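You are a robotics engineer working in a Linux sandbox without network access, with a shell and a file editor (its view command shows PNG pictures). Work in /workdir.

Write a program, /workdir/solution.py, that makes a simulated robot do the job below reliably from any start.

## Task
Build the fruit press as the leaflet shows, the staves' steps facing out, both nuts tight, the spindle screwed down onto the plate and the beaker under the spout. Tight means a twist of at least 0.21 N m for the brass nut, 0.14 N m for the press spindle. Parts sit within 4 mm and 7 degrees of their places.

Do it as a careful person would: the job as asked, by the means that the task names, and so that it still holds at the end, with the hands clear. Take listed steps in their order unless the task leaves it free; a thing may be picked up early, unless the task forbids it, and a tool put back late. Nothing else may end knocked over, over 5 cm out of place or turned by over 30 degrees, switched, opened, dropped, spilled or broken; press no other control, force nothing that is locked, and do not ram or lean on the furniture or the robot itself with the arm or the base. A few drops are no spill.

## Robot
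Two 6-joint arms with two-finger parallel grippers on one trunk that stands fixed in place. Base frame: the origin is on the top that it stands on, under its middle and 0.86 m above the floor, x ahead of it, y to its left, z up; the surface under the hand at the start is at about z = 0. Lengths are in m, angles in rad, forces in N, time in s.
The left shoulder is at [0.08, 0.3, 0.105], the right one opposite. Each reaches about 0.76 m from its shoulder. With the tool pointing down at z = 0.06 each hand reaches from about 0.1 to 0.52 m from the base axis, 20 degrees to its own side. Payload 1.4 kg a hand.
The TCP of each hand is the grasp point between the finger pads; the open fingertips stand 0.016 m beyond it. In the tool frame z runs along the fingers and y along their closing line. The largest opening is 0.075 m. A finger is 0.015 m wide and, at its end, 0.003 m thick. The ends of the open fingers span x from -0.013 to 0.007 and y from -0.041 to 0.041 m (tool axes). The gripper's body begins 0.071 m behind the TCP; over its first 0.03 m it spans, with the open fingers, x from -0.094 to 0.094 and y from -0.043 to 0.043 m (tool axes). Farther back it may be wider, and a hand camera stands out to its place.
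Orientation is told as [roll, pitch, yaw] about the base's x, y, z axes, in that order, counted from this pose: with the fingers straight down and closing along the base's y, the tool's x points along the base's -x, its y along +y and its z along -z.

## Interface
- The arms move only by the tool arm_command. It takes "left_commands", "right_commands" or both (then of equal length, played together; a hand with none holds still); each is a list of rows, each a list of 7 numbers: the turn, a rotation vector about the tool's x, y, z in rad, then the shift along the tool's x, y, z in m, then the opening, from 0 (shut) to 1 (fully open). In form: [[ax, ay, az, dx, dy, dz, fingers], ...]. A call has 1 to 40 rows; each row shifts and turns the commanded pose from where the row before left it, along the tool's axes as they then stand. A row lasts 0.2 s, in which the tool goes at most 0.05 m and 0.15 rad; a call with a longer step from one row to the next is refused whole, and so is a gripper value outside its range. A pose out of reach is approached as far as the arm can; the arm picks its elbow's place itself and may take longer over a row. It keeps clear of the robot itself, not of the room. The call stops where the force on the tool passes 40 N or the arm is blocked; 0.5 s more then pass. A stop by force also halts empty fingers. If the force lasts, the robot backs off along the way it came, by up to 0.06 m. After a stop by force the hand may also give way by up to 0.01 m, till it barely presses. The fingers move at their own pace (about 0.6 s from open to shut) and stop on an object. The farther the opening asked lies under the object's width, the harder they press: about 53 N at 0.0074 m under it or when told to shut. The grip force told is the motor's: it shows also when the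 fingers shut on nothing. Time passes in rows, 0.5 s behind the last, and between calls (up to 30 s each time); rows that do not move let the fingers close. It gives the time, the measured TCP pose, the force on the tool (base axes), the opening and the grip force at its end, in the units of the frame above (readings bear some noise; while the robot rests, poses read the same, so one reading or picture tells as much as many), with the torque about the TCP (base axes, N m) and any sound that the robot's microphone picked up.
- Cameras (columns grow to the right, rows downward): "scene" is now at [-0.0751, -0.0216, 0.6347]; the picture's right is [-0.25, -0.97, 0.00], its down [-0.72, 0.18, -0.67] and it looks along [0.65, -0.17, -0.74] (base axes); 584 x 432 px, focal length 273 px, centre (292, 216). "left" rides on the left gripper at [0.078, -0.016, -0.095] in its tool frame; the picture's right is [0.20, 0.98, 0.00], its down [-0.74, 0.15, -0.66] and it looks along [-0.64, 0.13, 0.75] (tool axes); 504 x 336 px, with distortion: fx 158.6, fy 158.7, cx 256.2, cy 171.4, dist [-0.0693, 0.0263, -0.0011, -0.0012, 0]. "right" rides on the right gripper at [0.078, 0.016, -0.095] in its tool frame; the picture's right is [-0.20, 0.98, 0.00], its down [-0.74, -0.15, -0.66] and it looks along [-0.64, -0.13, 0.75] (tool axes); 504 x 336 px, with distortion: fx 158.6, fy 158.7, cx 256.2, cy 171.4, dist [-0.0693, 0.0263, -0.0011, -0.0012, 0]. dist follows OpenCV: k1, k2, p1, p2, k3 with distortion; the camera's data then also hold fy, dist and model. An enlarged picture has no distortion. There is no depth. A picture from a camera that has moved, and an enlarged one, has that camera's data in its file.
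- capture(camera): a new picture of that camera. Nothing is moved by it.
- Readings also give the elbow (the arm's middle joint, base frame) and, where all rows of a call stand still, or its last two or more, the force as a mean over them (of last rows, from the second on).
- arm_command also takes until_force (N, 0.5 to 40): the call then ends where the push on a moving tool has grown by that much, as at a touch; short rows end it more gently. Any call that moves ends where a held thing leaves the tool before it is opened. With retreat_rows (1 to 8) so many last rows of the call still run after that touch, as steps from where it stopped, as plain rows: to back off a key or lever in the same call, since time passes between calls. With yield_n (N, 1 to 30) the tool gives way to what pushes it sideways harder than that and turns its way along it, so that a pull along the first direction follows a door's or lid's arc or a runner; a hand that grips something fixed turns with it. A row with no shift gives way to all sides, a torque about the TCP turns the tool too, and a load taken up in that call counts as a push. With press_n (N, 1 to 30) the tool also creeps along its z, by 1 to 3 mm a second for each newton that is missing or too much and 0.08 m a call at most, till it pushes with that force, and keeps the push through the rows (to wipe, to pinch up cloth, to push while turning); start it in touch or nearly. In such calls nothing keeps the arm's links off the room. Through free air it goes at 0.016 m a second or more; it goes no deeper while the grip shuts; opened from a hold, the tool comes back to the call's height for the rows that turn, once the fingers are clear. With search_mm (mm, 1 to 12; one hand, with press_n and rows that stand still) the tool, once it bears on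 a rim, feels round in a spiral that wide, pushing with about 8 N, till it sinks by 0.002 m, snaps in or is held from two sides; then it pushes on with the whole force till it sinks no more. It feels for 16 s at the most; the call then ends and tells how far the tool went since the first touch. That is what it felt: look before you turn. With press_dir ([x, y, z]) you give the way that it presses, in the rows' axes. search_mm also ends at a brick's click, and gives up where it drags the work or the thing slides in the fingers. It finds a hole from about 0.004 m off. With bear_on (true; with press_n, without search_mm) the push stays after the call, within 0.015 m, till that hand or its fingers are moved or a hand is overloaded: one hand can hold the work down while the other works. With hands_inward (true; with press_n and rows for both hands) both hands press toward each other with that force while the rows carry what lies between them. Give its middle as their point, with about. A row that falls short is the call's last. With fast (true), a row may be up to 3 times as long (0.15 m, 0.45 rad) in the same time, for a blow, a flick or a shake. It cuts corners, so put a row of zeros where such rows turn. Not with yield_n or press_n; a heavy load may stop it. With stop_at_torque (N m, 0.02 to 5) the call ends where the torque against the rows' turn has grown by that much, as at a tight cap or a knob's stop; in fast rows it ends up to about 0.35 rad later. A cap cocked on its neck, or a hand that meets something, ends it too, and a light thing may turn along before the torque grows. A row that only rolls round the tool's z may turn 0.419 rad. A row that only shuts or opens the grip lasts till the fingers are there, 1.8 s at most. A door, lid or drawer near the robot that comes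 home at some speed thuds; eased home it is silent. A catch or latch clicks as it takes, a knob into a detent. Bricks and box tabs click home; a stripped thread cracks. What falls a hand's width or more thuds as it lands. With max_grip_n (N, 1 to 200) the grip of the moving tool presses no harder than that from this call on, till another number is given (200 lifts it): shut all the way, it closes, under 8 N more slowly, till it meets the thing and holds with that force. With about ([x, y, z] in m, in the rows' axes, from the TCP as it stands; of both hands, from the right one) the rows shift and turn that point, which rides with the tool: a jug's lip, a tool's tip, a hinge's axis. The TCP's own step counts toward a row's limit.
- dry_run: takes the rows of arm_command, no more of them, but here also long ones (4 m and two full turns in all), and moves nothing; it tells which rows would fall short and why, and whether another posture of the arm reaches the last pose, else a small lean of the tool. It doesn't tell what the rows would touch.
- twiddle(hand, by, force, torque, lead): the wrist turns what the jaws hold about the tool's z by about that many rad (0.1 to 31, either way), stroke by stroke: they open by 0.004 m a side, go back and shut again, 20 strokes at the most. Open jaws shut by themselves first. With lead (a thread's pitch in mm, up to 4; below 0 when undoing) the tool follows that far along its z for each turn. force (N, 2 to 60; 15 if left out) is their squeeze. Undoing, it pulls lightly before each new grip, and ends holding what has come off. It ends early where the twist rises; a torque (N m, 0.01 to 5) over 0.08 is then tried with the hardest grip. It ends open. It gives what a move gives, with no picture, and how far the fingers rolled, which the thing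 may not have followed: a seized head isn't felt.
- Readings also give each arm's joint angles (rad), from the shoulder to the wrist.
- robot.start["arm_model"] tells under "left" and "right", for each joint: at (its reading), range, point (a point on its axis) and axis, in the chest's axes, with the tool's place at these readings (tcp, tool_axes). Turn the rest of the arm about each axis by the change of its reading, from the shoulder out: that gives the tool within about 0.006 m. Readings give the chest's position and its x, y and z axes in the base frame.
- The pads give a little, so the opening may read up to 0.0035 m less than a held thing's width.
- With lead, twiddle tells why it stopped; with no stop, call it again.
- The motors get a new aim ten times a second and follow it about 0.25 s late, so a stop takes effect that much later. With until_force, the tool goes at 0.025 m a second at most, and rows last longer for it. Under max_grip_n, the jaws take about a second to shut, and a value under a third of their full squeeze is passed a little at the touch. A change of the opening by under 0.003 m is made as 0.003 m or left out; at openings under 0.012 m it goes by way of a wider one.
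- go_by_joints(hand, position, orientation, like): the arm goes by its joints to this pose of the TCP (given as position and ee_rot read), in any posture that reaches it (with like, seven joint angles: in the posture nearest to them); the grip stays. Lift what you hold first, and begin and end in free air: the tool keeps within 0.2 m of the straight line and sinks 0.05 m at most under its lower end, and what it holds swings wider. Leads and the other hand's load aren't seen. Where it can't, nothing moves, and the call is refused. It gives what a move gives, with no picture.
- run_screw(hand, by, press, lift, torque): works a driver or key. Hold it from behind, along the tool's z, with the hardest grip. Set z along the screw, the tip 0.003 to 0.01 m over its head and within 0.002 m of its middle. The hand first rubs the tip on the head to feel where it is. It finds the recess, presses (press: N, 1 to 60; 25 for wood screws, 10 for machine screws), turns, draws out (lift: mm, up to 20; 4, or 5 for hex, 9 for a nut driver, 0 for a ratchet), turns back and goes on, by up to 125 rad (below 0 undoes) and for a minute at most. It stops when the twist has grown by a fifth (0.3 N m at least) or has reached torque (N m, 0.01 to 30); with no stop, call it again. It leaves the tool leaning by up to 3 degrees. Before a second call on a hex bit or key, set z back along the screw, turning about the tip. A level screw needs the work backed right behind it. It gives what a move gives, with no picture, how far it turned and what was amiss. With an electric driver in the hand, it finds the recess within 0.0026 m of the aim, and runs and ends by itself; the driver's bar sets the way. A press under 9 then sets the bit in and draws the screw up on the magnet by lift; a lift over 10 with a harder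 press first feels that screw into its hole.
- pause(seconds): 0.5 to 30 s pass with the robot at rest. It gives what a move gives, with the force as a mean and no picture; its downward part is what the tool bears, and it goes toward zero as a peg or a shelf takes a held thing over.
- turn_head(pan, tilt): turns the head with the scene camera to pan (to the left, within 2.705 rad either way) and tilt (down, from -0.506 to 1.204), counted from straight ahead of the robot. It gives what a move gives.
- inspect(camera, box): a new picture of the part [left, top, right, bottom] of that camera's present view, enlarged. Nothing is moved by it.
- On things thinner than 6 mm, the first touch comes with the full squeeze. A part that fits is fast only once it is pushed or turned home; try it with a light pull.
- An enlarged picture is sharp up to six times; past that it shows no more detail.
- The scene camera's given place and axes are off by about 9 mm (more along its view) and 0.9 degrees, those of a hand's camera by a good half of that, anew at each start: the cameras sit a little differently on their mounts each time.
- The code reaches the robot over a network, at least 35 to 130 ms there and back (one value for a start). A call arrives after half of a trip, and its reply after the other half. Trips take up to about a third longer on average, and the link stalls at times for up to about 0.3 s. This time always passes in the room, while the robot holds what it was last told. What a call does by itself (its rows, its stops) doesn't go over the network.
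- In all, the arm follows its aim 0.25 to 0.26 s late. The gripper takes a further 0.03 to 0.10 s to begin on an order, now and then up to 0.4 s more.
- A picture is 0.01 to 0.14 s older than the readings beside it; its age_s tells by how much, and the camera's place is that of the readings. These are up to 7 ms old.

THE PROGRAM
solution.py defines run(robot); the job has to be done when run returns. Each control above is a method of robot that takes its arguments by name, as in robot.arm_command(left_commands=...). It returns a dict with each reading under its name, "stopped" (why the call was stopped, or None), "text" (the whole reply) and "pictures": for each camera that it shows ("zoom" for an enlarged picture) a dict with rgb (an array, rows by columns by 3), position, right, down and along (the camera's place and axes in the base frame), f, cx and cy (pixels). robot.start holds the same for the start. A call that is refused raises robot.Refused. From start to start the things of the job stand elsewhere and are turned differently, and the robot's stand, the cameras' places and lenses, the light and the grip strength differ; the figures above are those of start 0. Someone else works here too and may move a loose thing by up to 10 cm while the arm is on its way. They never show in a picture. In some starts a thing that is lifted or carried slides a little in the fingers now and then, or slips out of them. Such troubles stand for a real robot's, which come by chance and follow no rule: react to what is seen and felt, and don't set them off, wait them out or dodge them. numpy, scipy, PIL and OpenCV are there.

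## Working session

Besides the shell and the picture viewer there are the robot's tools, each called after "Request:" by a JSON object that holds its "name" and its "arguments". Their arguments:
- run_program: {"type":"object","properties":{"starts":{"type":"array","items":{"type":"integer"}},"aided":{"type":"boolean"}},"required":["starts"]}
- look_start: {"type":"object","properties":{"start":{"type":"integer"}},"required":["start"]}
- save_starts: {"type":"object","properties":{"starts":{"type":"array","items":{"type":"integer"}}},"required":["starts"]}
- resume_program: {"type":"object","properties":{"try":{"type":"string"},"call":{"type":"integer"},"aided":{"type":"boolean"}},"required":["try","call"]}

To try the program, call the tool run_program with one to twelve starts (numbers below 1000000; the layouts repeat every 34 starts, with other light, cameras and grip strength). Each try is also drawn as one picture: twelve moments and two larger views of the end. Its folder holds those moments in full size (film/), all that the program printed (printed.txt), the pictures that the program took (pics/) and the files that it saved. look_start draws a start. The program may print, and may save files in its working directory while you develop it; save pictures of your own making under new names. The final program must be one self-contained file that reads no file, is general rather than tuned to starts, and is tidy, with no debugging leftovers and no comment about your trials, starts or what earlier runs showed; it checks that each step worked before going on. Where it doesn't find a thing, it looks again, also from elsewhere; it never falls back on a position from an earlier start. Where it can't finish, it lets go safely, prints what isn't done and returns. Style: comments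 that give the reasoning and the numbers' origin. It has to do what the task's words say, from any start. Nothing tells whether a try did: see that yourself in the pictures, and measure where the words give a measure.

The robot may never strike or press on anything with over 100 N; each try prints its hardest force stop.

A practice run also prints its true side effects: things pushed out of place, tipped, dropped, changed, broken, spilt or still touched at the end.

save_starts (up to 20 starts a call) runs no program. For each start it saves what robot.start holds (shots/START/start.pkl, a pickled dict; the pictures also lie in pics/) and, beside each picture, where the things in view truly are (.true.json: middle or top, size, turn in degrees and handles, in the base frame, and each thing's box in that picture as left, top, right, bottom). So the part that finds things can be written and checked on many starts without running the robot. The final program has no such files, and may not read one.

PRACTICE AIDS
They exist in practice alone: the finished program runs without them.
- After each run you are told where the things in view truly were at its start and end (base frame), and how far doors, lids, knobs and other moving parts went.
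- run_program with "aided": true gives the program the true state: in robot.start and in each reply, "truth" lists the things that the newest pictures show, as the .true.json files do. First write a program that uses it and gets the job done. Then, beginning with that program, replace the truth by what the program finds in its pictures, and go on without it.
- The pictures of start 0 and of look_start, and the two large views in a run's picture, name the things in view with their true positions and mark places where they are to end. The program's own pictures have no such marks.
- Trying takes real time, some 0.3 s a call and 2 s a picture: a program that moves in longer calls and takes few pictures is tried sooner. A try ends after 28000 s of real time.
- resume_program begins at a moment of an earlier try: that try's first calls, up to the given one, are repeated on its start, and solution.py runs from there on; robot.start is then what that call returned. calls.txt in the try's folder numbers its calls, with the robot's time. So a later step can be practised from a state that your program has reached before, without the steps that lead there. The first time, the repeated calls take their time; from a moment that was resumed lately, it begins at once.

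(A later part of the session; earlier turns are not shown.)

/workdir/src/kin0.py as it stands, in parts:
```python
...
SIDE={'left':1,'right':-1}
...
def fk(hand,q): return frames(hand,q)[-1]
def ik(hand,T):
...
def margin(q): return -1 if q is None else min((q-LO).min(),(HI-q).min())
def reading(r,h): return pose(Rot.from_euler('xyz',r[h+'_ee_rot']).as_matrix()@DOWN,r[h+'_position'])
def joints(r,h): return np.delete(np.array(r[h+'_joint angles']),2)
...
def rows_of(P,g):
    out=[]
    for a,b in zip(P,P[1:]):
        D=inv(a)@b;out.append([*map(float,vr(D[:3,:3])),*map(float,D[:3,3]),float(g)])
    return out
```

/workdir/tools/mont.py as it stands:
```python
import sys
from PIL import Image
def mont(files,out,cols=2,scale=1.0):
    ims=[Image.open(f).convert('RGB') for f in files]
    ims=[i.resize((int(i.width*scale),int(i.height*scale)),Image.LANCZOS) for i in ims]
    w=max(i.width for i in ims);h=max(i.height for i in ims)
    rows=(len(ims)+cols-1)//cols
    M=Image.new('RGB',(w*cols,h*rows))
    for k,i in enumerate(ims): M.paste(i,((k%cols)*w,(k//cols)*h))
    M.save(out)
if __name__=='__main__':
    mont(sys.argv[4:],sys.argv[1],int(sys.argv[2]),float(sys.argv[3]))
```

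```bash
cd /workdir; cat > exp/e2.py <<'EOF'
def run(robot):
    np.set_printoptions(precision=4,suppress=True,linewidth=200)
    r=robot.start;rng=np.random.default_rng(1)
    st=[o for o in r['truth'] if o['name']=='press stand'][0];c=np.array(st['centre'])+[.04,0,0]
    KP=np.array([[0,0,.016],[0,.04,.016],[0,-.04,.016]]+[[x,y,z] for x in(-.1,.1) for y in(-.05,.05) for z in(-.071,-.12)]).T
    def safe(h,q):
        if margin(q)<.03: return False
        T=fk(h,q);P=T[:3,:3]@KP+T[:3,3:]
        if P[2].min()<.098 or P[0].max()>.52 or (P[1]*SIDE[h]).min()<-.12: return False
        if ((P[0]>.46)&(abs(P[1]-c[1])<.22)).any(): return False
        d=np.hypot(P[0]-c[0],P[1]-c[1])
        return not ((d<.16)&(P[2]<.26)).any()
    log=[];Q={h:ik(h,reading(r,h)) for h in SIDE};n=[0]
    def go(h,q,g=1):
        for k in range(1,200):
            R=rows_of([fk(h,Q[h]+(q-Q[h])*i/k) for i in range(k+1)],g);A=np.array(R)
            if np.linalg.norm(A[:,:3],axis=1).max()<.145 and np.linalg.norm(A[:,3:6],axis=1).max()<.045: break
        R.append([0]*6+[g])
        for i in range(0,len(R),40): r=robot.arm_command(**{h+'_commands':R[i:i+40]})
        Q[h]=q
        print(h,r['time'],round(time.time()%1e4),r['stopped'],joints(r,h)-q,r[h+'_force'])
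        return r
    def pic(r,cam,box=None):
        p=(robot.capture(camera=cam)['pictures'][cam] if box is None else robot.inspect(camera=cam,box=box)['pictures']['zoom'])
        n[0]+=1
        log.append(dict(n=n[0],cam=cam,box=box,p={k:v for k,v in p.items() if k!='rgb'},r={k:v for k,v in r.items() if k not in('pictures','truth')},Q=dict(Q)))
    park=np.array([-.9,-.2,1.7,1.2,np.pi/2,0])
    for h in SIDE: go(h,np.array([Q[h][0],-.2,1.7,1.2,np.pi/2,0]));r=go(h,park)
    r=robot.turn_head(pan=0,tilt=.95)
    pic(r,'scene')
    for y in range(90,300,65):
        for x in range(100,420,80): pic(r,'scene',[x,y,x+98,y+72])
    for h in SIDE:
        home=np.array([0,-.2,1.7,1.2,np.pi/2,0]);go(h,home)
        k=0
        while k<40:
            q=rng.uniform([-.3,-.6,.6,0,.7,-2],[1.2,1.,2.2,1.5,2.45,2])
            if not safe(h,q): continue
            T=fk(h,q);cp=T[:3,:3]@[.078,0,-.095]+T[:3,3];al=T[:3,:3]@[-.5,0,.86]
            if al[2]>-.4: continue
            hit=cp-al*cp[2]/al[2]
            if not(.15<hit[0]<.6 and abs(hit[1]-c[1])<.4): continue
            if not all(safe(h,Q[h]+(q-Q[h])*t) and safe(h,home+(q-home)*t) for t in np.linspace(0,1,15)): continue
            r=go(h,q);k+=1
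            pic(r,h,[0,0,504,336])
            pic(r,h,[130,0,380,165])
            if k%4==0:
                p=log[0]['p'];d=T[:3,:3]@[0,0,-.07]+T[:3,3]-p['position'];u=p['cx']+p['f']*d@p['right']/(d@p['along']);v=p['cy']+p['f']*d@p['down']/(d@p['along']);w=p['f']*.17/(d@p['along'])
                try: pic(r,'scene',[int(max(0,u-w)),int(max(0,v-.74*w)),int(min(584,u+w)),int(min(432,v+.74*w))])
                except Exception as e: print(e)
        go(h,home);go(h,park)
    pickle.dump(log,open('log.pkl','wb'))
EOF
cat src/kin0.py exp/e2.py > solution.py
```

```text
(no output)
```

Request:
{"name": "run_program", "arguments": {"starts": [4,14,10], "aided": true}}

```text
start 4: the program ran to its end; ended at 307 s after 288 calls; force stops 0; side effects: none; picture: runs/004_start4/film.png
truly, at the start (base frame, m): press stand middle [0.337, 0.016, 0.11], turned -80.0 degrees; oak stave middle [0.308, 0.4, 0.052], turned -79.0 degrees; oak stave middle [0.318, 0.349, 0.052], turned -79.0 degrees; oak stave middle [0.328, 0.298, 0.052], turned -79.0 degrees; oak stave middle [0.338, 0.247, 0.052], turned -79.0 degrees; oak stave middle [0.348, 0.196, 0.052], turned -79.0 degrees; oak stave middle [0.373, 0.413, 0.052], turned -79.0 degrees; oak stave middle [0.383, 0.362, 0.052], turned -79.0 degrees; oak stave middle [0.394, 0.311, 0.052], turned -79.0 degrees; oak stave middle [0.404, 0.26, 0.052], turned -79.0 degrees; oak stave middle [0.414, 0.209, 0.052], turned -79.0 degrees; steel hoop middle [0.209, 0.315, 0.027], turned -79.0 degrees; mash sieve middle [0.407, -0.176, 0.053], turned 107.0 degrees; press plate middle [0.308, -0.22, 0.029], turned 3.0 degrees; press beam middle [0.501, -0.223, 0.034], turned -79.0 degrees; juice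 beaker middle [0.192, 0.177, 0.034], turned -81.0 degrees
truly, at the end (base frame, m): press stand middle [0.337, 0.016, 0.11], turned -80.0 degrees; oak stave middle [0.308, 0.4, 0.052], turned -79.0 degrees; oak stave middle [0.318, 0.349, 0.052], turned -79.0 degrees; oak stave middle [0.328, 0.298, 0.052], turned -79.0 degrees; oak stave middle [0.338, 0.247, 0.052], turned -79.0 degrees; oak stave middle [0.348, 0.196, 0.052], turned -79.0 degrees; oak stave middle [0.373, 0.413, 0.052], turned -79.0 degrees; oak stave middle [0.383, 0.362, 0.052], turned -79.0 degrees; oak stave middle [0.394, 0.311, 0.052], turned -79.0 degrees; oak stave middle [0.404, 0.26, 0.052], turned -79.0 degrees; oak stave middle [0.414, 0.209, 0.052], turned -79.0 degrees; steel hoop middle [0.209, 0.315, 0.027], turned -79.0 degrees; mash sieve middle [0.407, -0.176, 0.053], turned 107.0 degrees; press plate middle [0.308, -0.22, 0.029], turned 3.0 degrees; press beam middle [0.501, -0.223, 0.034], turned -79.0 degrees; juice beaker middle [0.192, 0.177, 0.034], turned -81.0 degrees
 -0.0141] [0.3, 0.1, -1.0]
right 205.8 234 None [0.0012 0.0006 0.0082 0.0058 0.0109 0.0096] [0.1, 0.9, -0.6]
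right 208.5 236 None [ 0.0166  0.0004  0.0083 -0.0007  0.0054  0.0152] [-1.1, 0.9, -2.6]
right 211.9 240 None [-0.0012 -0.0078  0.0127  0.0056 -0.0019 -0.008 ] [-0.9, -0.1, -1.9]
right 213.7 242 None [ 0.0018  0.0045 -0.0074  0.0085 -0.0059 -0.0055] [0.9, -0.1, 1.0]
right 218.2 245 None [ 0.006  -0.0109  0.0128 -0.0061 -0.0076  0.0069] [-1.6, -0.7, -1.7]
right 222.1 248 None [ 0.006   0.0049 -0.0091  0.0105  0.0092 -0.0098] [1.0, 0.8, -0.4]
right 226.7 253 None [ 0.0118 -0.0033  0.007   0.0057 -0.0017  0.0178] [-0.5, 0.1, -1.0]
right 233.3 258 None [ 0.0047 -0.0058 -0.0044 -0.0036  0.012  -0.0094] [1.1, -0.2, 1.7]
right 239.4 263 None [ 0.0048 -0.0092 -0.0052  0.0114  0.      0.0169] [0.0, -0.2, 1.4]
right 242.0 265 None [-0.0011 -0.0203  0.0322 -0.0197 -0.0047  0.0073] [-0.8, -0.9, -3.5]
right 246.4 270 None [ 0.0066  0.0024 -0.0064  0.0101 -0.0061 -0.0062] [1.2, 1.4, 1.7]
right 249.0 272 None [ 0.0058 -0.0113  0.0149 -0.0091  0.0095  0.0083] [-1.3, -0.2, -3.0]
right 254.9 277 None [ 0.0001 -0.0123 -0.0089  0.016   0.0056 -0.0193] [-0.4, 0.7, 0.7]
right 262.0 283 None [ 0.0011 -0.0014 -0.0032  0.0069 -0.0054  0.011 ] [0.5, 0.7, 1.5]
right 264.6 285 None [ 0.0047 -0.0122  0.0176  0.0139  0.0115  0.0126] [-0.6, 0.7, -0.4]
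right 267.4 288 None [-0.0045 -0.0074  0.011   0.0025  0.0031 -0.0111] [-0.9, 1.3, -2.8]
right 269.9 290 None [ 0.0021  0.0019 -0.0047  0.0061 -0.0065 -0.0058] [0.3, -0.1, 0.8]
right 272.3 293 None [ 0.0032 -0.0024  0.012   0.0122 -0.0005  0.0138] [0.4, -0.2, -0.3]
right 274.5 295 None [ 0.0013 -0.0047 -0.0035 -0.0029  0.0053  0.0003] [1.0, 1.4, -0.5]
right 278.2 298 None [ 0.0037 -0.0111  0.0141 -0.0029  0.0069 -0.0144] [-1.4, 0.2, -1.9]
right 281.6 302 None [-0.0036  0.0017 -0.0093  0.0125 -0.0096 -0.0221] [0.7, 0.0, 0.6]
right 284.4 304 None [-0.0109 -0.0104  0.0141  0.0183  0.0082 -0.0177] [-1.2, 0.3, -0.4]
right 291.4 310 None [-0.0065 -0.009   0.0118  0.0009 -0.0075  0.0018] [-1.2, 0.1, -1.8]
right 294.3 313 None [ 0.0008 -0.0173  0.0239 -0.0104 -0.0038 -0.0056] [-1.7, -2.8, -1.4]
right 297.1 315 None [-0.0111  0.0003 -0.0068 -0.0066  0.001  -0.0112] [1.2, 1.3, -0.6]
right 300.2 318 None [-0.0031 -0.0057  0.0105  0.0011 -0.0004  0.0025] [1.3, 0.3, 0.1]
right 304.4 322 None [ 0.     -0.008   0.012   0.01    0.0002 -0.017 ] [-0.5, 0.5, -2.2]
right 306.6 324 None [-0.002  -0.004   0.003   0.004   0.0052 -0.01  ] [0.8, -0.1, 0.0]

start 14: the program ran to its end; ended at 312 s after 288 calls; force stops 0; side effects: none; picture: runs/004_start14/film.png
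truly, at the start (base frame, m): press stand middle [0.348, -0.002, 0.11], turned -85.0 degrees; oak stave middle [0.358, 0.377, 0.052], turned -85.0 degrees; oak stave middle [0.363, 0.325, 0.052], turned -85.0 degrees; oak stave middle [0.368, 0.273, 0.052], turned -85.0 degrees; oak stave middle [0.373, 0.222, 0.052], turned -85.0 degrees; oak stave middle [0.378, 0.17, 0.052], turned -85.0 degrees; oak stave middle [0.424, 0.383, 0.052], turned -85.0 degrees; oak stave middle [0.429, 0.331, 0.052], turned -85.0 degrees; oak stave middle [0.434, 0.28, 0.052], turned -85.0 degrees; oak stave middle [0.439, 0.228, 0.052], turned -85.0 degrees; oak stave middle [0.444, 0.176, 0.052], turned -85.0 degrees; steel hoop middle [0.251, 0.302, 0.027], turned -85.0 degrees; mash sieve middle [0.332, -0.247, 0.053], turned -176.0 degrees; press plate middle [0.184, -0.261, 0.017], turned -117.0 degrees; press beam middle [0.486, -0.262, 0.034], turned -85.0 degrees; juice beaker middle [0.15, 0.117, 0.022], turned 141.0 degrees
truly, at the end (base frame, m): press stand middle [0.348, -0.002, 0.11], turned -85.0 degrees; oak stave middle [0.358, 0.377, 0.052], turned -85.0 degrees; oak stave middle [0.363, 0.325, 0.052], turned -85.0 degrees; oak stave middle [0.368, 0.273, 0.052], turned -85.0 degrees; oak stave middle [0.373, 0.222, 0.052], turned -85.0 degrees; oak stave middle [0.378, 0.17, 0.052], turned -85.0 degrees; oak stave middle [0.424, 0.383, 0.052], turned -85.0 degrees; oak stave middle [0.429, 0.331, 0.052], turned -85.0 degrees; oak stave middle [0.434, 0.28, 0.052], turned -85.0 degrees; oak stave middle [0.439, 0.228, 0.052], turned -85.0 degrees; oak stave middle [0.444, 0.176, 0.052], turned -85.0 degrees; steel hoop middle [0.251, 0.302, 0.027], turned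 -85.0 degrees; mash sieve middle [0.332, -0.247, 0.053], turned -176.0 degrees; press plate middle [0.184, -0.261, 0.017], turned -117.0 degrees; press beam middle [0.486, -0.262, 0.034], turned -85.0 degrees; juice beaker middle [0.15, 0.117, 0.022], turned 141.0 degrees
.0098] [-1.6, -0.8, -1.4]
right 216.3 249 None [-0.0026  0.0185 -0.0141 -0.0115 -0.0072 -0.0013] [0.8, -1.0, 1.6]
right 220.5 252 None [ 0.0032 -0.0055  0.0055 -0.003   0.0089 -0.0035] [0.1, -0.6, -1.5]
right 222.1 254 None [-0.0009  0.0064  0.003   0.0012 -0.0035  0.0019] [0.4, -0.3, -0.8]
right 224.2 256 None [0.0152 0.0036 0.0012 0.0008 0.0199 0.0216] [0.1, 0.2, -0.3]
right 226.7 259 None [ 0.0036  0.0004  0.0113  0.0023 -0.0066  0.0062] [-0.1, 0.5, -0.4]
right 229.9 262 None [-0.0012  0.0022 -0.0013  0.0076  0.0001 -0.004 ] [-0.1, -1.0, 0.1]
right 231.6 264 None [-0.0092  0.0095 -0.0144  0.0085 -0.0129 -0.0105] [2.0, -0.4, 1.2]
right 236.0 267 None [ 0.008  -0.0039  0.0148 -0.0101 -0.0056  0.0209] [-1.7, -0.4, -1.7]
right 238.3 270 None [ 0.0041  0.0059 -0.0072  0.0092  0.0045  0.0038] [1.7, 0.8, 0.3]
right 240.5 272 None [-0.0131  0.0043 -0.0125  0.0011  0.0053 -0.0055] [1.0, -0.3, 1.2]
right 244.1 275 None [ 0.008  -0.0001  0.0069  0.0045  0.0162  0.0002] [-0.1, 0.7, -1.2]
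right 248.3 279 None [ 0.0008  0.0007  0.007   0.0007 -0.0127 -0.0002] [0.0, -0.5, -2.4]
right 254.9 284 None [ 0.0047  0.0002 -0.0124  0.0004  0.01   -0.0074] [1.2, -0.1, 0.2]
right 260.8 289 None [-0.0092 -0.0082 -0.0082  0.0164 -0.012   0.0049] [0.0, 0.1, 0.2]
right 263.4 292 None [ 0.0029  0.0127 -0.0198  0.0043  0.0023  0.0203] [-0.2, -0.8, -2.4]
right 267.6 295 None [ 0.0086  0.0024 -0.0094  0.0131 -0.0071 -0.0022] [1.8, 1.2, 1.5]
right 269.9 298 None [ 0.0002 -0.0032  0.0084  0.0056 -0.0119  0.0168] [-0.3, -1.1, -0.7]
right 271.8 300 None [ 0.0098  0.0137 -0.0031 -0.0001  0.0115  0.0123] [-0.6, 0.6, -1.3]
right 277.6 304 None [ 0.0011 -0.0153 -0.0039  0.011   0.0076 -0.0083] [-0.1, -0.1, 0.5]
right 283.6 309 None [ 0.0015  0.0056  0.007  -0.0045 -0.0069  0.0129] [-0.6, 0.1, -0.6]
right 286.2 311 None [-0.0028  0.0146 -0.021   0.0172 -0.0075 -0.0002] [0.2, 1.1, 1.9]
right 292.1 316 None [ 0.0084  0.0087 -0.0163 -0.0015  0.0104 -0.0091] [1.1, 0.6, 0.7]
right 295.1 319 None [-0.0079  0.0006 -0.0019  0.0193  0.0062 -0.0127] [-0.4, -1.2, -0.9]
right 301.9 324 None [-0.0095 -0.009   0.0088  0.0029 -0.0095 -0.0002] [-0.7, -0.4, -1.4]
right 304.6 327 None [-0.0092 -0.0153  0.0149 -0.0104 -0.0148 -0.0096] [-1.5, -1.9, -1.7]
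right 307.3 329 None [ 0.0099  0.0013 -0.0058  0.0044  0.007   0.0068] [0.1, 2.0, 1.7]
right 309.3 332 None [-0.002  -0.013   0.012   0.01    0.0052  0.    ] [-2.1, 0.1, -1.7]
right 311.5 333 None [ 0.001   0.008  -0.016   0.01    0.0002 -0.014 ] [1.0, -0.8, 0.6]

start 10: the program ran to its end; ended at 294 s after 288 calls; force stops 0; side effects: none; picture: runs/004_start10/film.png
truly, at the start (base frame, m): press stand middle [0.308, 0.009, 0.11], turned -80.0 degrees; oak stave middle [0.319, 0.392, 0.052], turned -81.0 degrees; oak stave middle [0.328, 0.341, 0.052], turned -81.0 degrees; oak stave middle [0.336, 0.29, 0.052], turned -81.0 degrees; oak stave middle [0.345, 0.239, 0.052], turned -81.0 degrees; oak stave middle [0.353, 0.187, 0.052], turned -81.0 degrees; oak stave middle [0.386, 0.403, 0.052], turned -81.0 degrees; oak stave middle [0.394, 0.352, 0.052], turned -81.0 degrees; oak stave middle [0.402, 0.301, 0.052], turned -81.0 degrees; oak stave middle [0.411, 0.249, 0.052], turned -81.0 degrees; oak stave middle [0.419, 0.198, 0.052], turned -81.0 degrees; steel hoop middle [0.218, 0.311, 0.027], turned -81.0 degrees; mash sieve middle [0.4, -0.215, 0.053], turned -70.0 degrees; press plate middle [0.252, -0.192, 0.029], turned -163.0 degrees; press beam middle [0.488, -0.244, 0.034], turned -81.0 degrees; juice beaker middle [0.188, 0.171, 0.034], turned 139.0 degrees
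truly, at the end (base frame, m): press stand middle [0.308, 0.009, 0.11], turned -80.0 degrees; oak stave middle [0.319, 0.392, 0.052], turned -81.0 degrees; oak stave middle [0.328, 0.341, 0.052], turned -81.0 degrees; oak stave middle [0.336, 0.29, 0.052], turned -81.0 degrees; oak stave middle [0.345, 0.239, 0.052], turned -81.0 degrees; oak stave middle [0.353, 0.187, 0.052], turned -81.0 degrees; oak stave middle [0.386, 0.403, 0.052], turned -81.0 degrees; oak stave middle [0.394, 0.352, 0.052], turned -81.0 degrees; oak stave middle [0.402, 0.301, 0.052], turned -81.0 degrees; oak stave middle [0.411, 0.249, 0.052], turned -81.0 degrees; oak stave middle [0.419, 0.198, 0.052], turned -81.0 degrees; steel hoop middle [0.218, 0.311, 0.027], turned -81.0 degrees; mash sieve middle [0.4, -0.215, 0.053], turned -70.0 degrees; press plate middle [0.252, -0.192, 0.029], turned -163.0 degrees; press beam middle [0.488, -0.244, 0.034], turned -81.0 degrees; juice beaker middle [0.188, 0.171, 0.034], turned 139.0 degrees
023] [0.2, -1.1, -3.3]
right 198.4 229 None [ 0.0046  0.0134 -0.0134  0.0101 -0.0061 -0.0042] [1.2, 0.5, -0.3]
right 200.9 232 None [ 0.0078 -0.0053  0.0159 -0.0101  0.0115  0.0083] [-0.3, -0.7, -1.5]
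right 206.7 237 None [ 0.0031 -0.0123 -0.0039  0.006   0.0086 -0.0073] [-0.1, 0.4, 0.5]
right 212.6 241 None [ 0.0025  0.0106 -0.001   0.0025 -0.0039  0.0079] [-1.0, 0.6, -1.4]
right 215.1 244 None [ 0.0012  0.0006 -0.011   0.0192 -0.0065 -0.0022] [0.4, -0.5, 0.5]
right 221.0 249 None [ 0.0124  0.0017 -0.0083 -0.0085  0.0134 -0.0021] [1.5, 0.6, 1.4]
right 223.8 252 None [-0.0019  0.0016  0.0091  0.0003  0.0102 -0.0127] [-1.6, 0.8, -2.5]
right 230.5 257 None [-0.0045 -0.003   0.0068  0.0009 -0.0025  0.0068] [-1.5, -0.6, -1.3]
right 233.2 259 None [-0.0042 -0.0103  0.0099 -0.0074 -0.0088 -0.0126] [-2.4, -1.2, -1.0]
right 235.8 262 None [ 0.0099  0.0083 -0.0108 -0.0076  0.012   0.0088] [0.7, 0.3, 0.6]
right 238.8 265 None [-0.0041  0.0013  0.0075 -0.0039 -0.0044  0.0025] [0.1, -0.5, -0.4]
right 241.0 267 None [ 0.0088 -0.0005 -0.0199  0.0146  0.0009  0.0096] [-0.7, 1.1, 0.4]
right 243.5 269 None [-0.0089  0.0103 -0.005   0.0019  0.0114  0.0022] [0.3, -0.9, -1.7]
right 245.8 272 None [-0.0126 -0.0006 -0.0002  0.0015 -0.0092 -0.0112] [1.6, -0.2, 0.9]
right 249.8 275 None [ 0.0025  0.0032  0.0026 -0.006   0.0149 -0.0001] [-0.7, 0.7, -1.6]
right 253.1 279 None [-0.0007 -0.0002 -0.0097 -0.0016 -0.0034  0.0004] [-0.2, 0.0, 1.2]
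right 255.6 281 None [-0.0012 -0.0131 -0.011   0.0142  0.0099 -0.0124] [-1.2, -0.2, 1.2]
right 258.5 284 None [ 0.0022  0.0075 -0.0192  0.0102  0.0132  0.0013] [0.9, -0.6, 1.1]
right 263.9 288 None [-0.0055 -0.0003 -0.0099  0.0201 -0.0061  0.0022] [-0.7, 0.6, -0.4]
right 269.0 292 None [-0.0108  0.0035 -0.0065  0.0088  0.0076 -0.0158] [0.2, -0.2, -0.2]
right 275.3 297 None [ 0.0016  0.0057  0.0009 -0.0043 -0.0066  0.0157] [1.0, -0.7, -1.3]
right 277.8 299 None [ 0.0017  0.0018 -0.0086  0.0033  0.0094 -0.0106] [-0.4, -0.1, -1.9]
right 280.9 303 None [ 0.0059  0.0076 -0.0209  0.0148  0.008  -0.0052] [0.3, 1.4, 0.4]
right 284.4 306 None [-0.0112  0.0041  0.0005  0.0161  0.0006 -0.01  ] [-0.1, 0.2, -0.7]
right 287.1 308 None [ 0.0025 -0.0105  0.0129 -0.0009 -0.0049  0.0044] [-0.6, 0.2, -0.2]
right 289.6 311 None [-0.0125  0.015  -0.0195  0.0116  0.005  -0.0111] [2.6, 0.6, 2.8]
right 291.4 313 None [ 0.003   0.013  -0.016   0.01    0.0052 -0.01  ] [1.6, 0.7, 1.2]
right 293.5 315 None [-0.013  -0.009  -0.002   0.004   0.0002 -0.01  ] [0.4, 0.0, 0.8]
```

```bash
cd /workdir; ls runs; for d in runs/00[456]*; do head -3 $d/printed.txt; tail -1 $d/printed.txt; done
```

```text
001_start0
003_start4
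004_start10
004_start14
004_start4
left 1.6 41 None [-0.0038  0.012  -0.014   0.01   -0.0068  0.    ] [1.3, -1.0, 1.3]
left 3.7 43 None [ 0.006  -0.008   0.007  -0.004   0.0072  0.005 ] [-0.1, -0.8, 0.7]
right 5.3 44 None [-0.0077  0.01   -0.024   0.02   -0.0038 -0.007 ] [1.4, 0.0, 2.1]
right 293.5 315 None [-0.013  -0.009  -0.002   0.004   0.0002 -0.01  ] [0.4, 0.0, 0.8]
left 1.6 41 None [ 0.0005  0.012  -0.023   0.013  -0.0038  0.003 ] [0.5, -0.3, 0.8]
left 3.7 43 None [ 0.013  -0.002  -0.004   0.004   0.0122  0.009 ] [-0.3, -0.4, 0.2]
right 5.3 44 None [ 0.0028  0.015  -0.011   0.006   0.0002  0.005 ] [2.1, -0.4, 0.8]
right 311.5 333 None [ 0.001   0.008  -0.016   0.01    0.0002 -0.014 ] [1.0, -0.8, 0.6]
left 1.6 42 None [ 0.0021  0.01   -0.012   0.011  -0.0038  0.002 ] [0.6, -0.8, 0.1]
left 3.8 43 None [-0.001   0.001   0.002  -0.003   0.0002 -0.009 ] [1.9, -0.6, 0.4]
right 5.4 44 None [ 0.0005  0.005  -0.005   0.006  -0.0048  0.002 ] [0.9, 0.5, 1.7]
right 306.6 324 None [-0.002  -0.004   0.003   0.004   0.0052 -0.01  ] [0.8, -0.1, 0.0]
```

```bash
cd /workdir; ls runs/004_start4 ; python3 - <<'EOF'
import pickle,sys
sys.path.insert(0,'tools');from mont import mont
L=pickle.load(open('runs/004_start4/log.pkl','rb'))
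f=lambda e:'runs/004_start4/pics/%03d_zoom.png'%e['n']
A=[e for e in L if e['cam']=='scene' and e['n']>20];print([e['n'] for e in A])
mont([f(e) for e in A[:12]],'v/a.png',4,.8)
A=[e for e in L if e['cam']=='left'];print([e['n'] for e in A[:16]])
mont([f(e) for e in A[:16]],'v/b.png',4,.9)
EOF
```

```text
calls.txt
film
film.png
log.pkl
pics
printed.txt
solution.py
[26, 35, 44, 53, 62, 71, 80, 89, 98, 107, 116, 125, 134, 143, 152, 161, 170, 179, 188, 197]Traceback (most recent call last):
  File "<stdin>", line 6, in <module>
  File "/workdir/tools/mont.py", line 4, in mont
    ims=[Image.open(f).convert('RGB') for f in files]
         ~~~~~~~~~~^^^
    fp = builtins.open(filename, "rb")
FileNotFoundError: [Errno 2] No such file or directory: 'runs/004_start4/pics/026_zoom.png'
```

View /workdir/v/a.png

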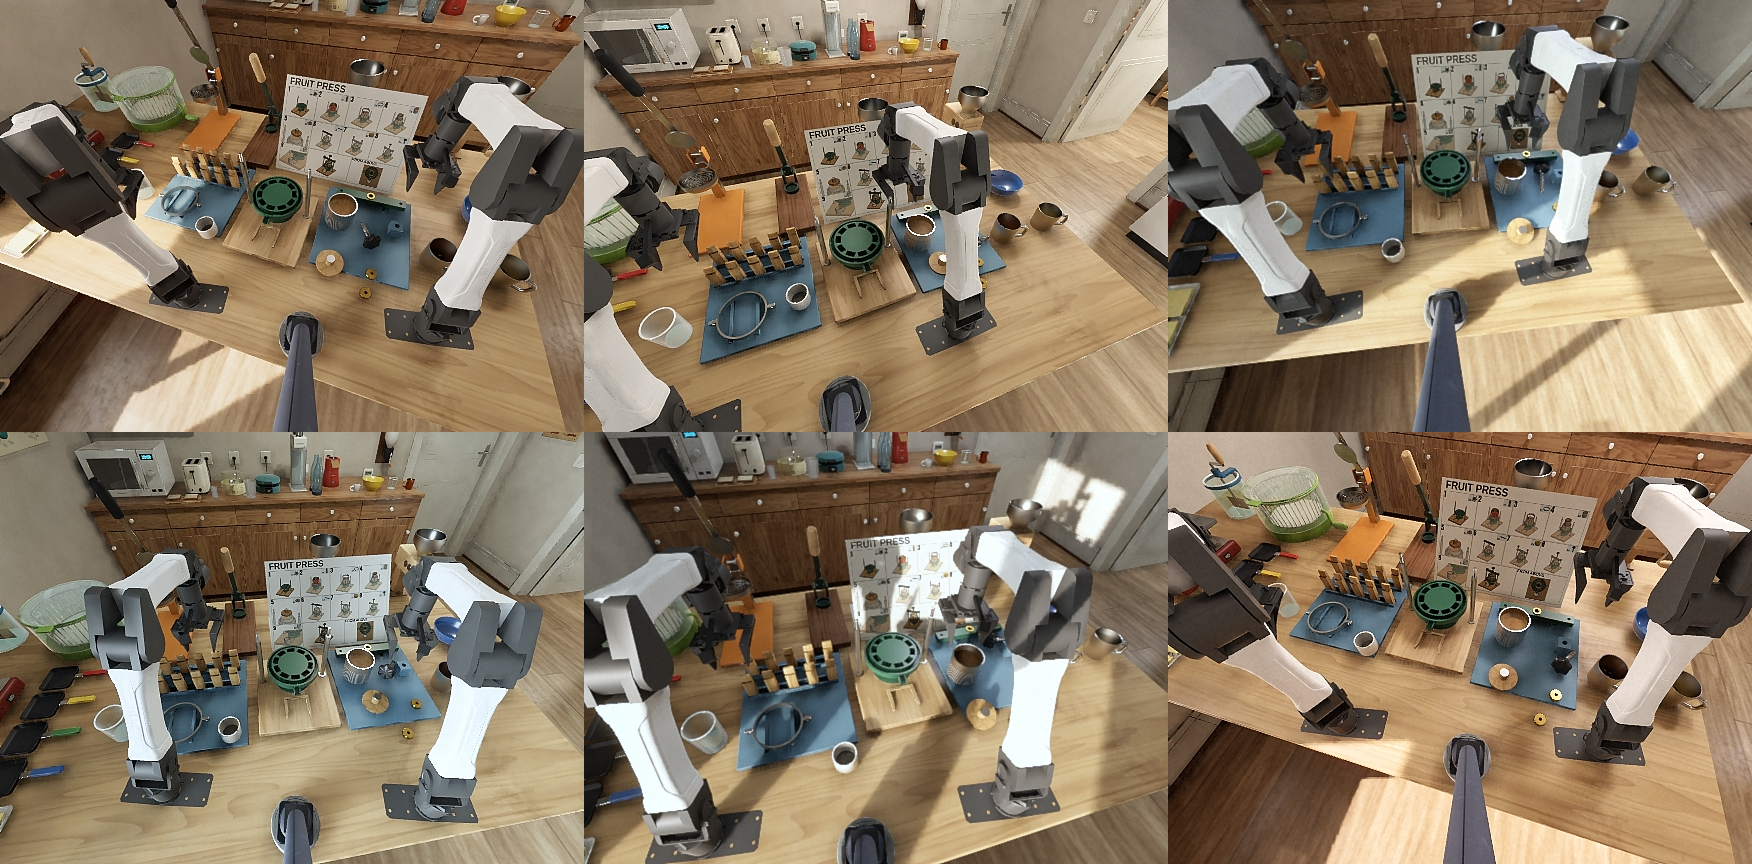

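View /workdir/v/b.png

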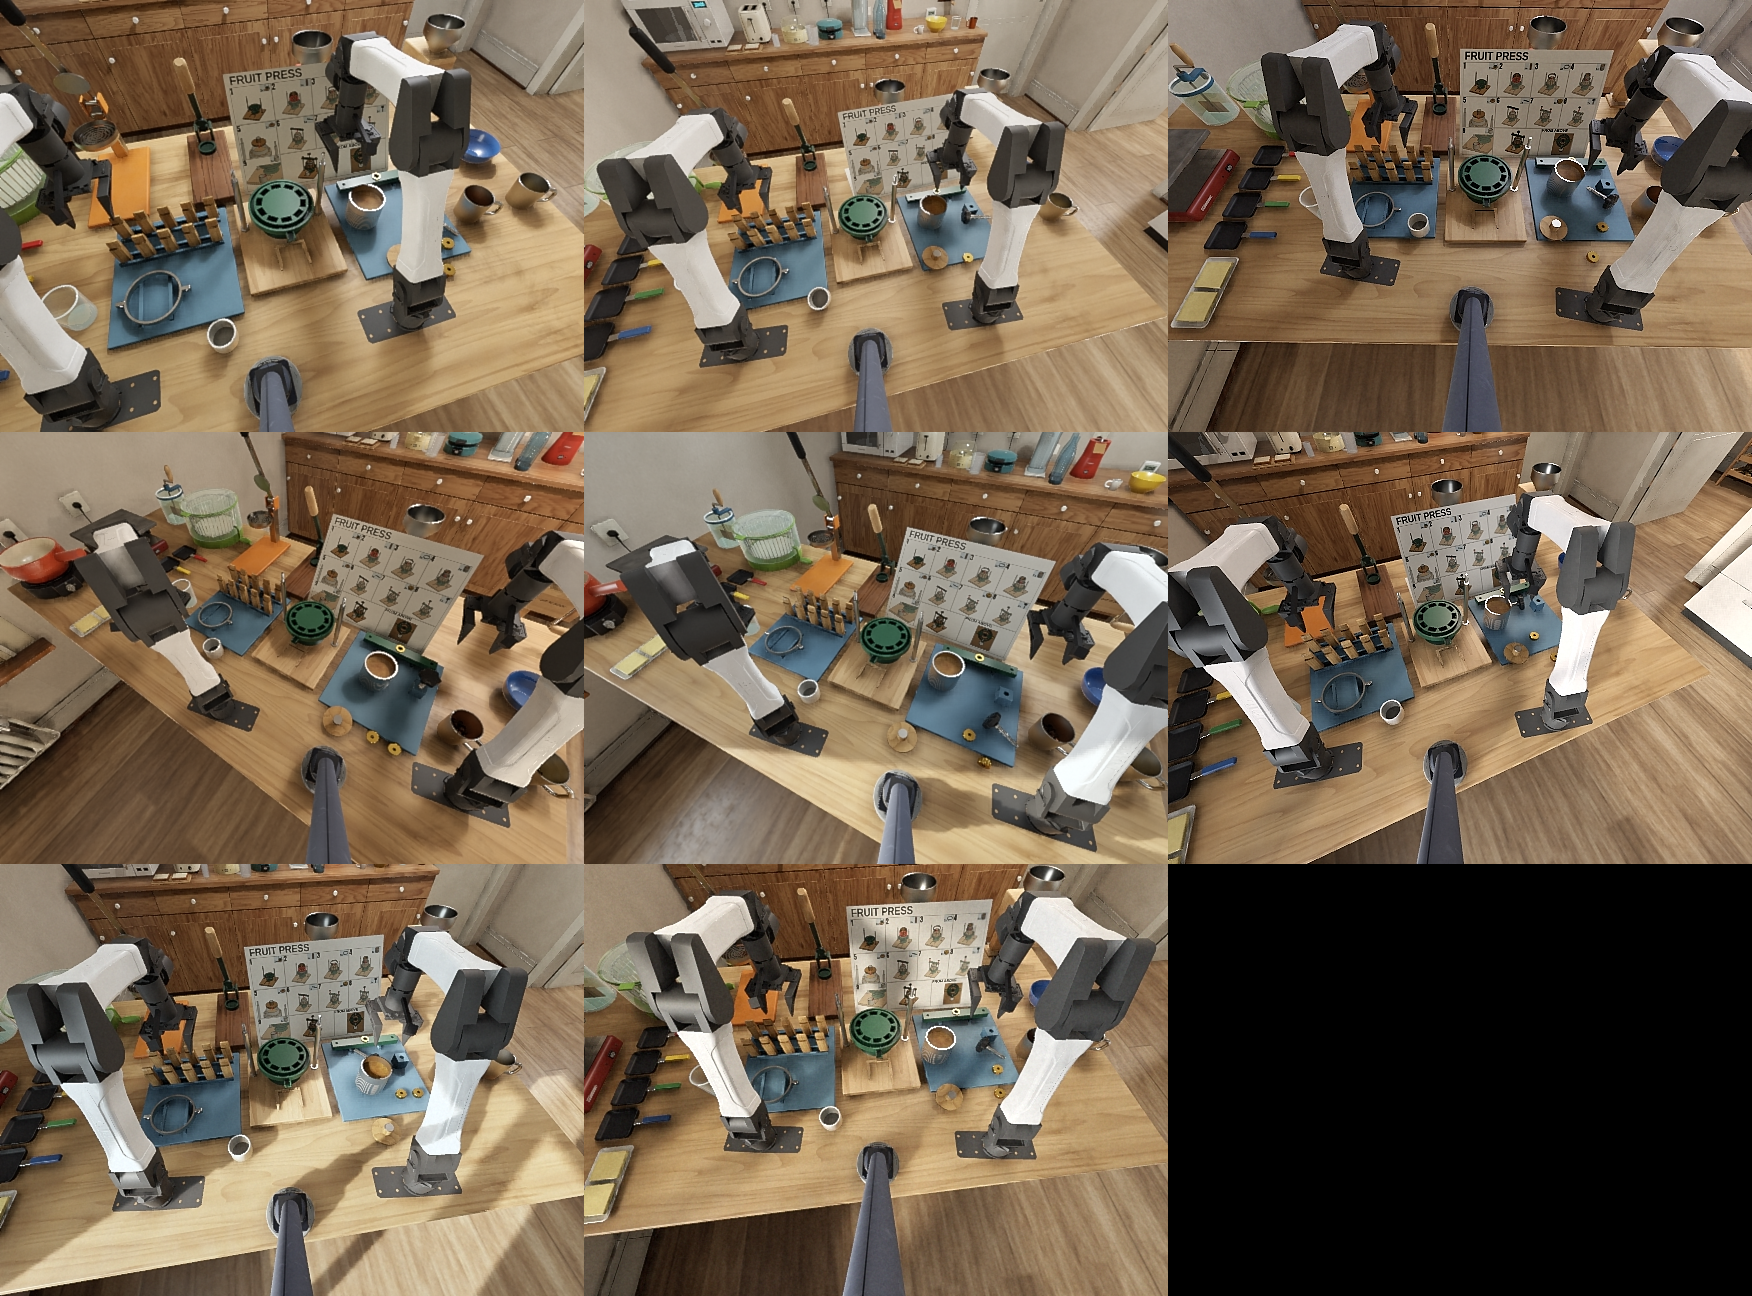

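```bash
cd /workdir; rm v/*; ls runs/004_start4/pics | grep png | tr '\n' ' ' | cut -c1-900; ls runs/004_start4/pics | grep -c png; head -8 runs/004_start4/calls.txt; du -sh runs/004_start4; df -h . | tail -1
```

```text
000_left.png 000_right.png 000_scene.png 007_scene.png 008_zoom.png 009_zoom.png 010_zoom.png 011_zoom.png 012_zoom.png 013_zoom.png 014_zoom.png 015_zoom.png 016_zoom.png 017_zoom.png 018_zoom.png 019_zoom.png 020_zoom.png 021_zoom.png 022_zoom.png 023_zoom.png 027_zoom.png 028_zoom.png 030_zoom.png 031_zoom.png 033_zoom.png 034_zoom.png 037_zoom.png 038_zoom.png 039_zoom.png 042_zoom.png 043_zoom.png 045_zoom.png 046_zoom.png 049_zoom.png 050_zoom.png 053_zoom.png 054_zoom.png 055_zoom.png 057_zoom.png 058_zoom.png 061_zoom.png 062_zoom.png 064_zoom.png 065_zoom.png 068_zoom.png 069_zoom.png 070_zoom.png 072_zoom.png 073_zoom.png 076_zoom.png 077_zoom.png 079_zoom.png 080_zoom.png 083_zoom.png 084_zoom.png 085_zoom.png 088_zoom.png 089_zoom.png 091_zoom.png 092_zoom.png 095_zoom.png 096_zoom.png 098_zoom.png 099_zoom.png 100_zoom.png 103_zoom.png 104_zoom.png 106_zoom.png 107_zoom.png 
200
1 1.6 s arm_command
2 3.8 s arm_command
3 5.4 s arm_command
4 7.6 s arm_command
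5 8.8 s turn_head
6 8.9 s capture
7 9.1 s inspect
8 9.2 s inspect
61M	runs/004_start4
/dev/vda        252G  1.6G   80G   2% /
```

```bash
cd /workdir; cat > tools/ld.py <<'EOF'
import pickle,glob,sys,numpy as np,cv2
sys.path.insert(0,'/workdir/src')
from mont import mont
def load(d):
    L=pickle.load(open(d+'/log.pkl','rb'))
    F=[f for f in sorted(glob.glob(d+'/pics/*.png')) if '/000_' not in f]
    assert len(F)==len(L)
    for e,f in zip(L,F): e['f']=f
    return L
EOF
python3 - <<'EOF'
import sys
sys.path.insert(0,'tools');from ld import *
L=load('runs/004_start4')
A=[e for e in L if e['cam']=='scene' and e['n']>20]
mont([e['f'] for e in A[:9]],'v/a.png',3,.8)
A=[e for e in L if e['cam']=='left']
mont([e['f'] for e in A[:12]],'v/b.png',4,.8)
EOF
```

```text
(no output)
```

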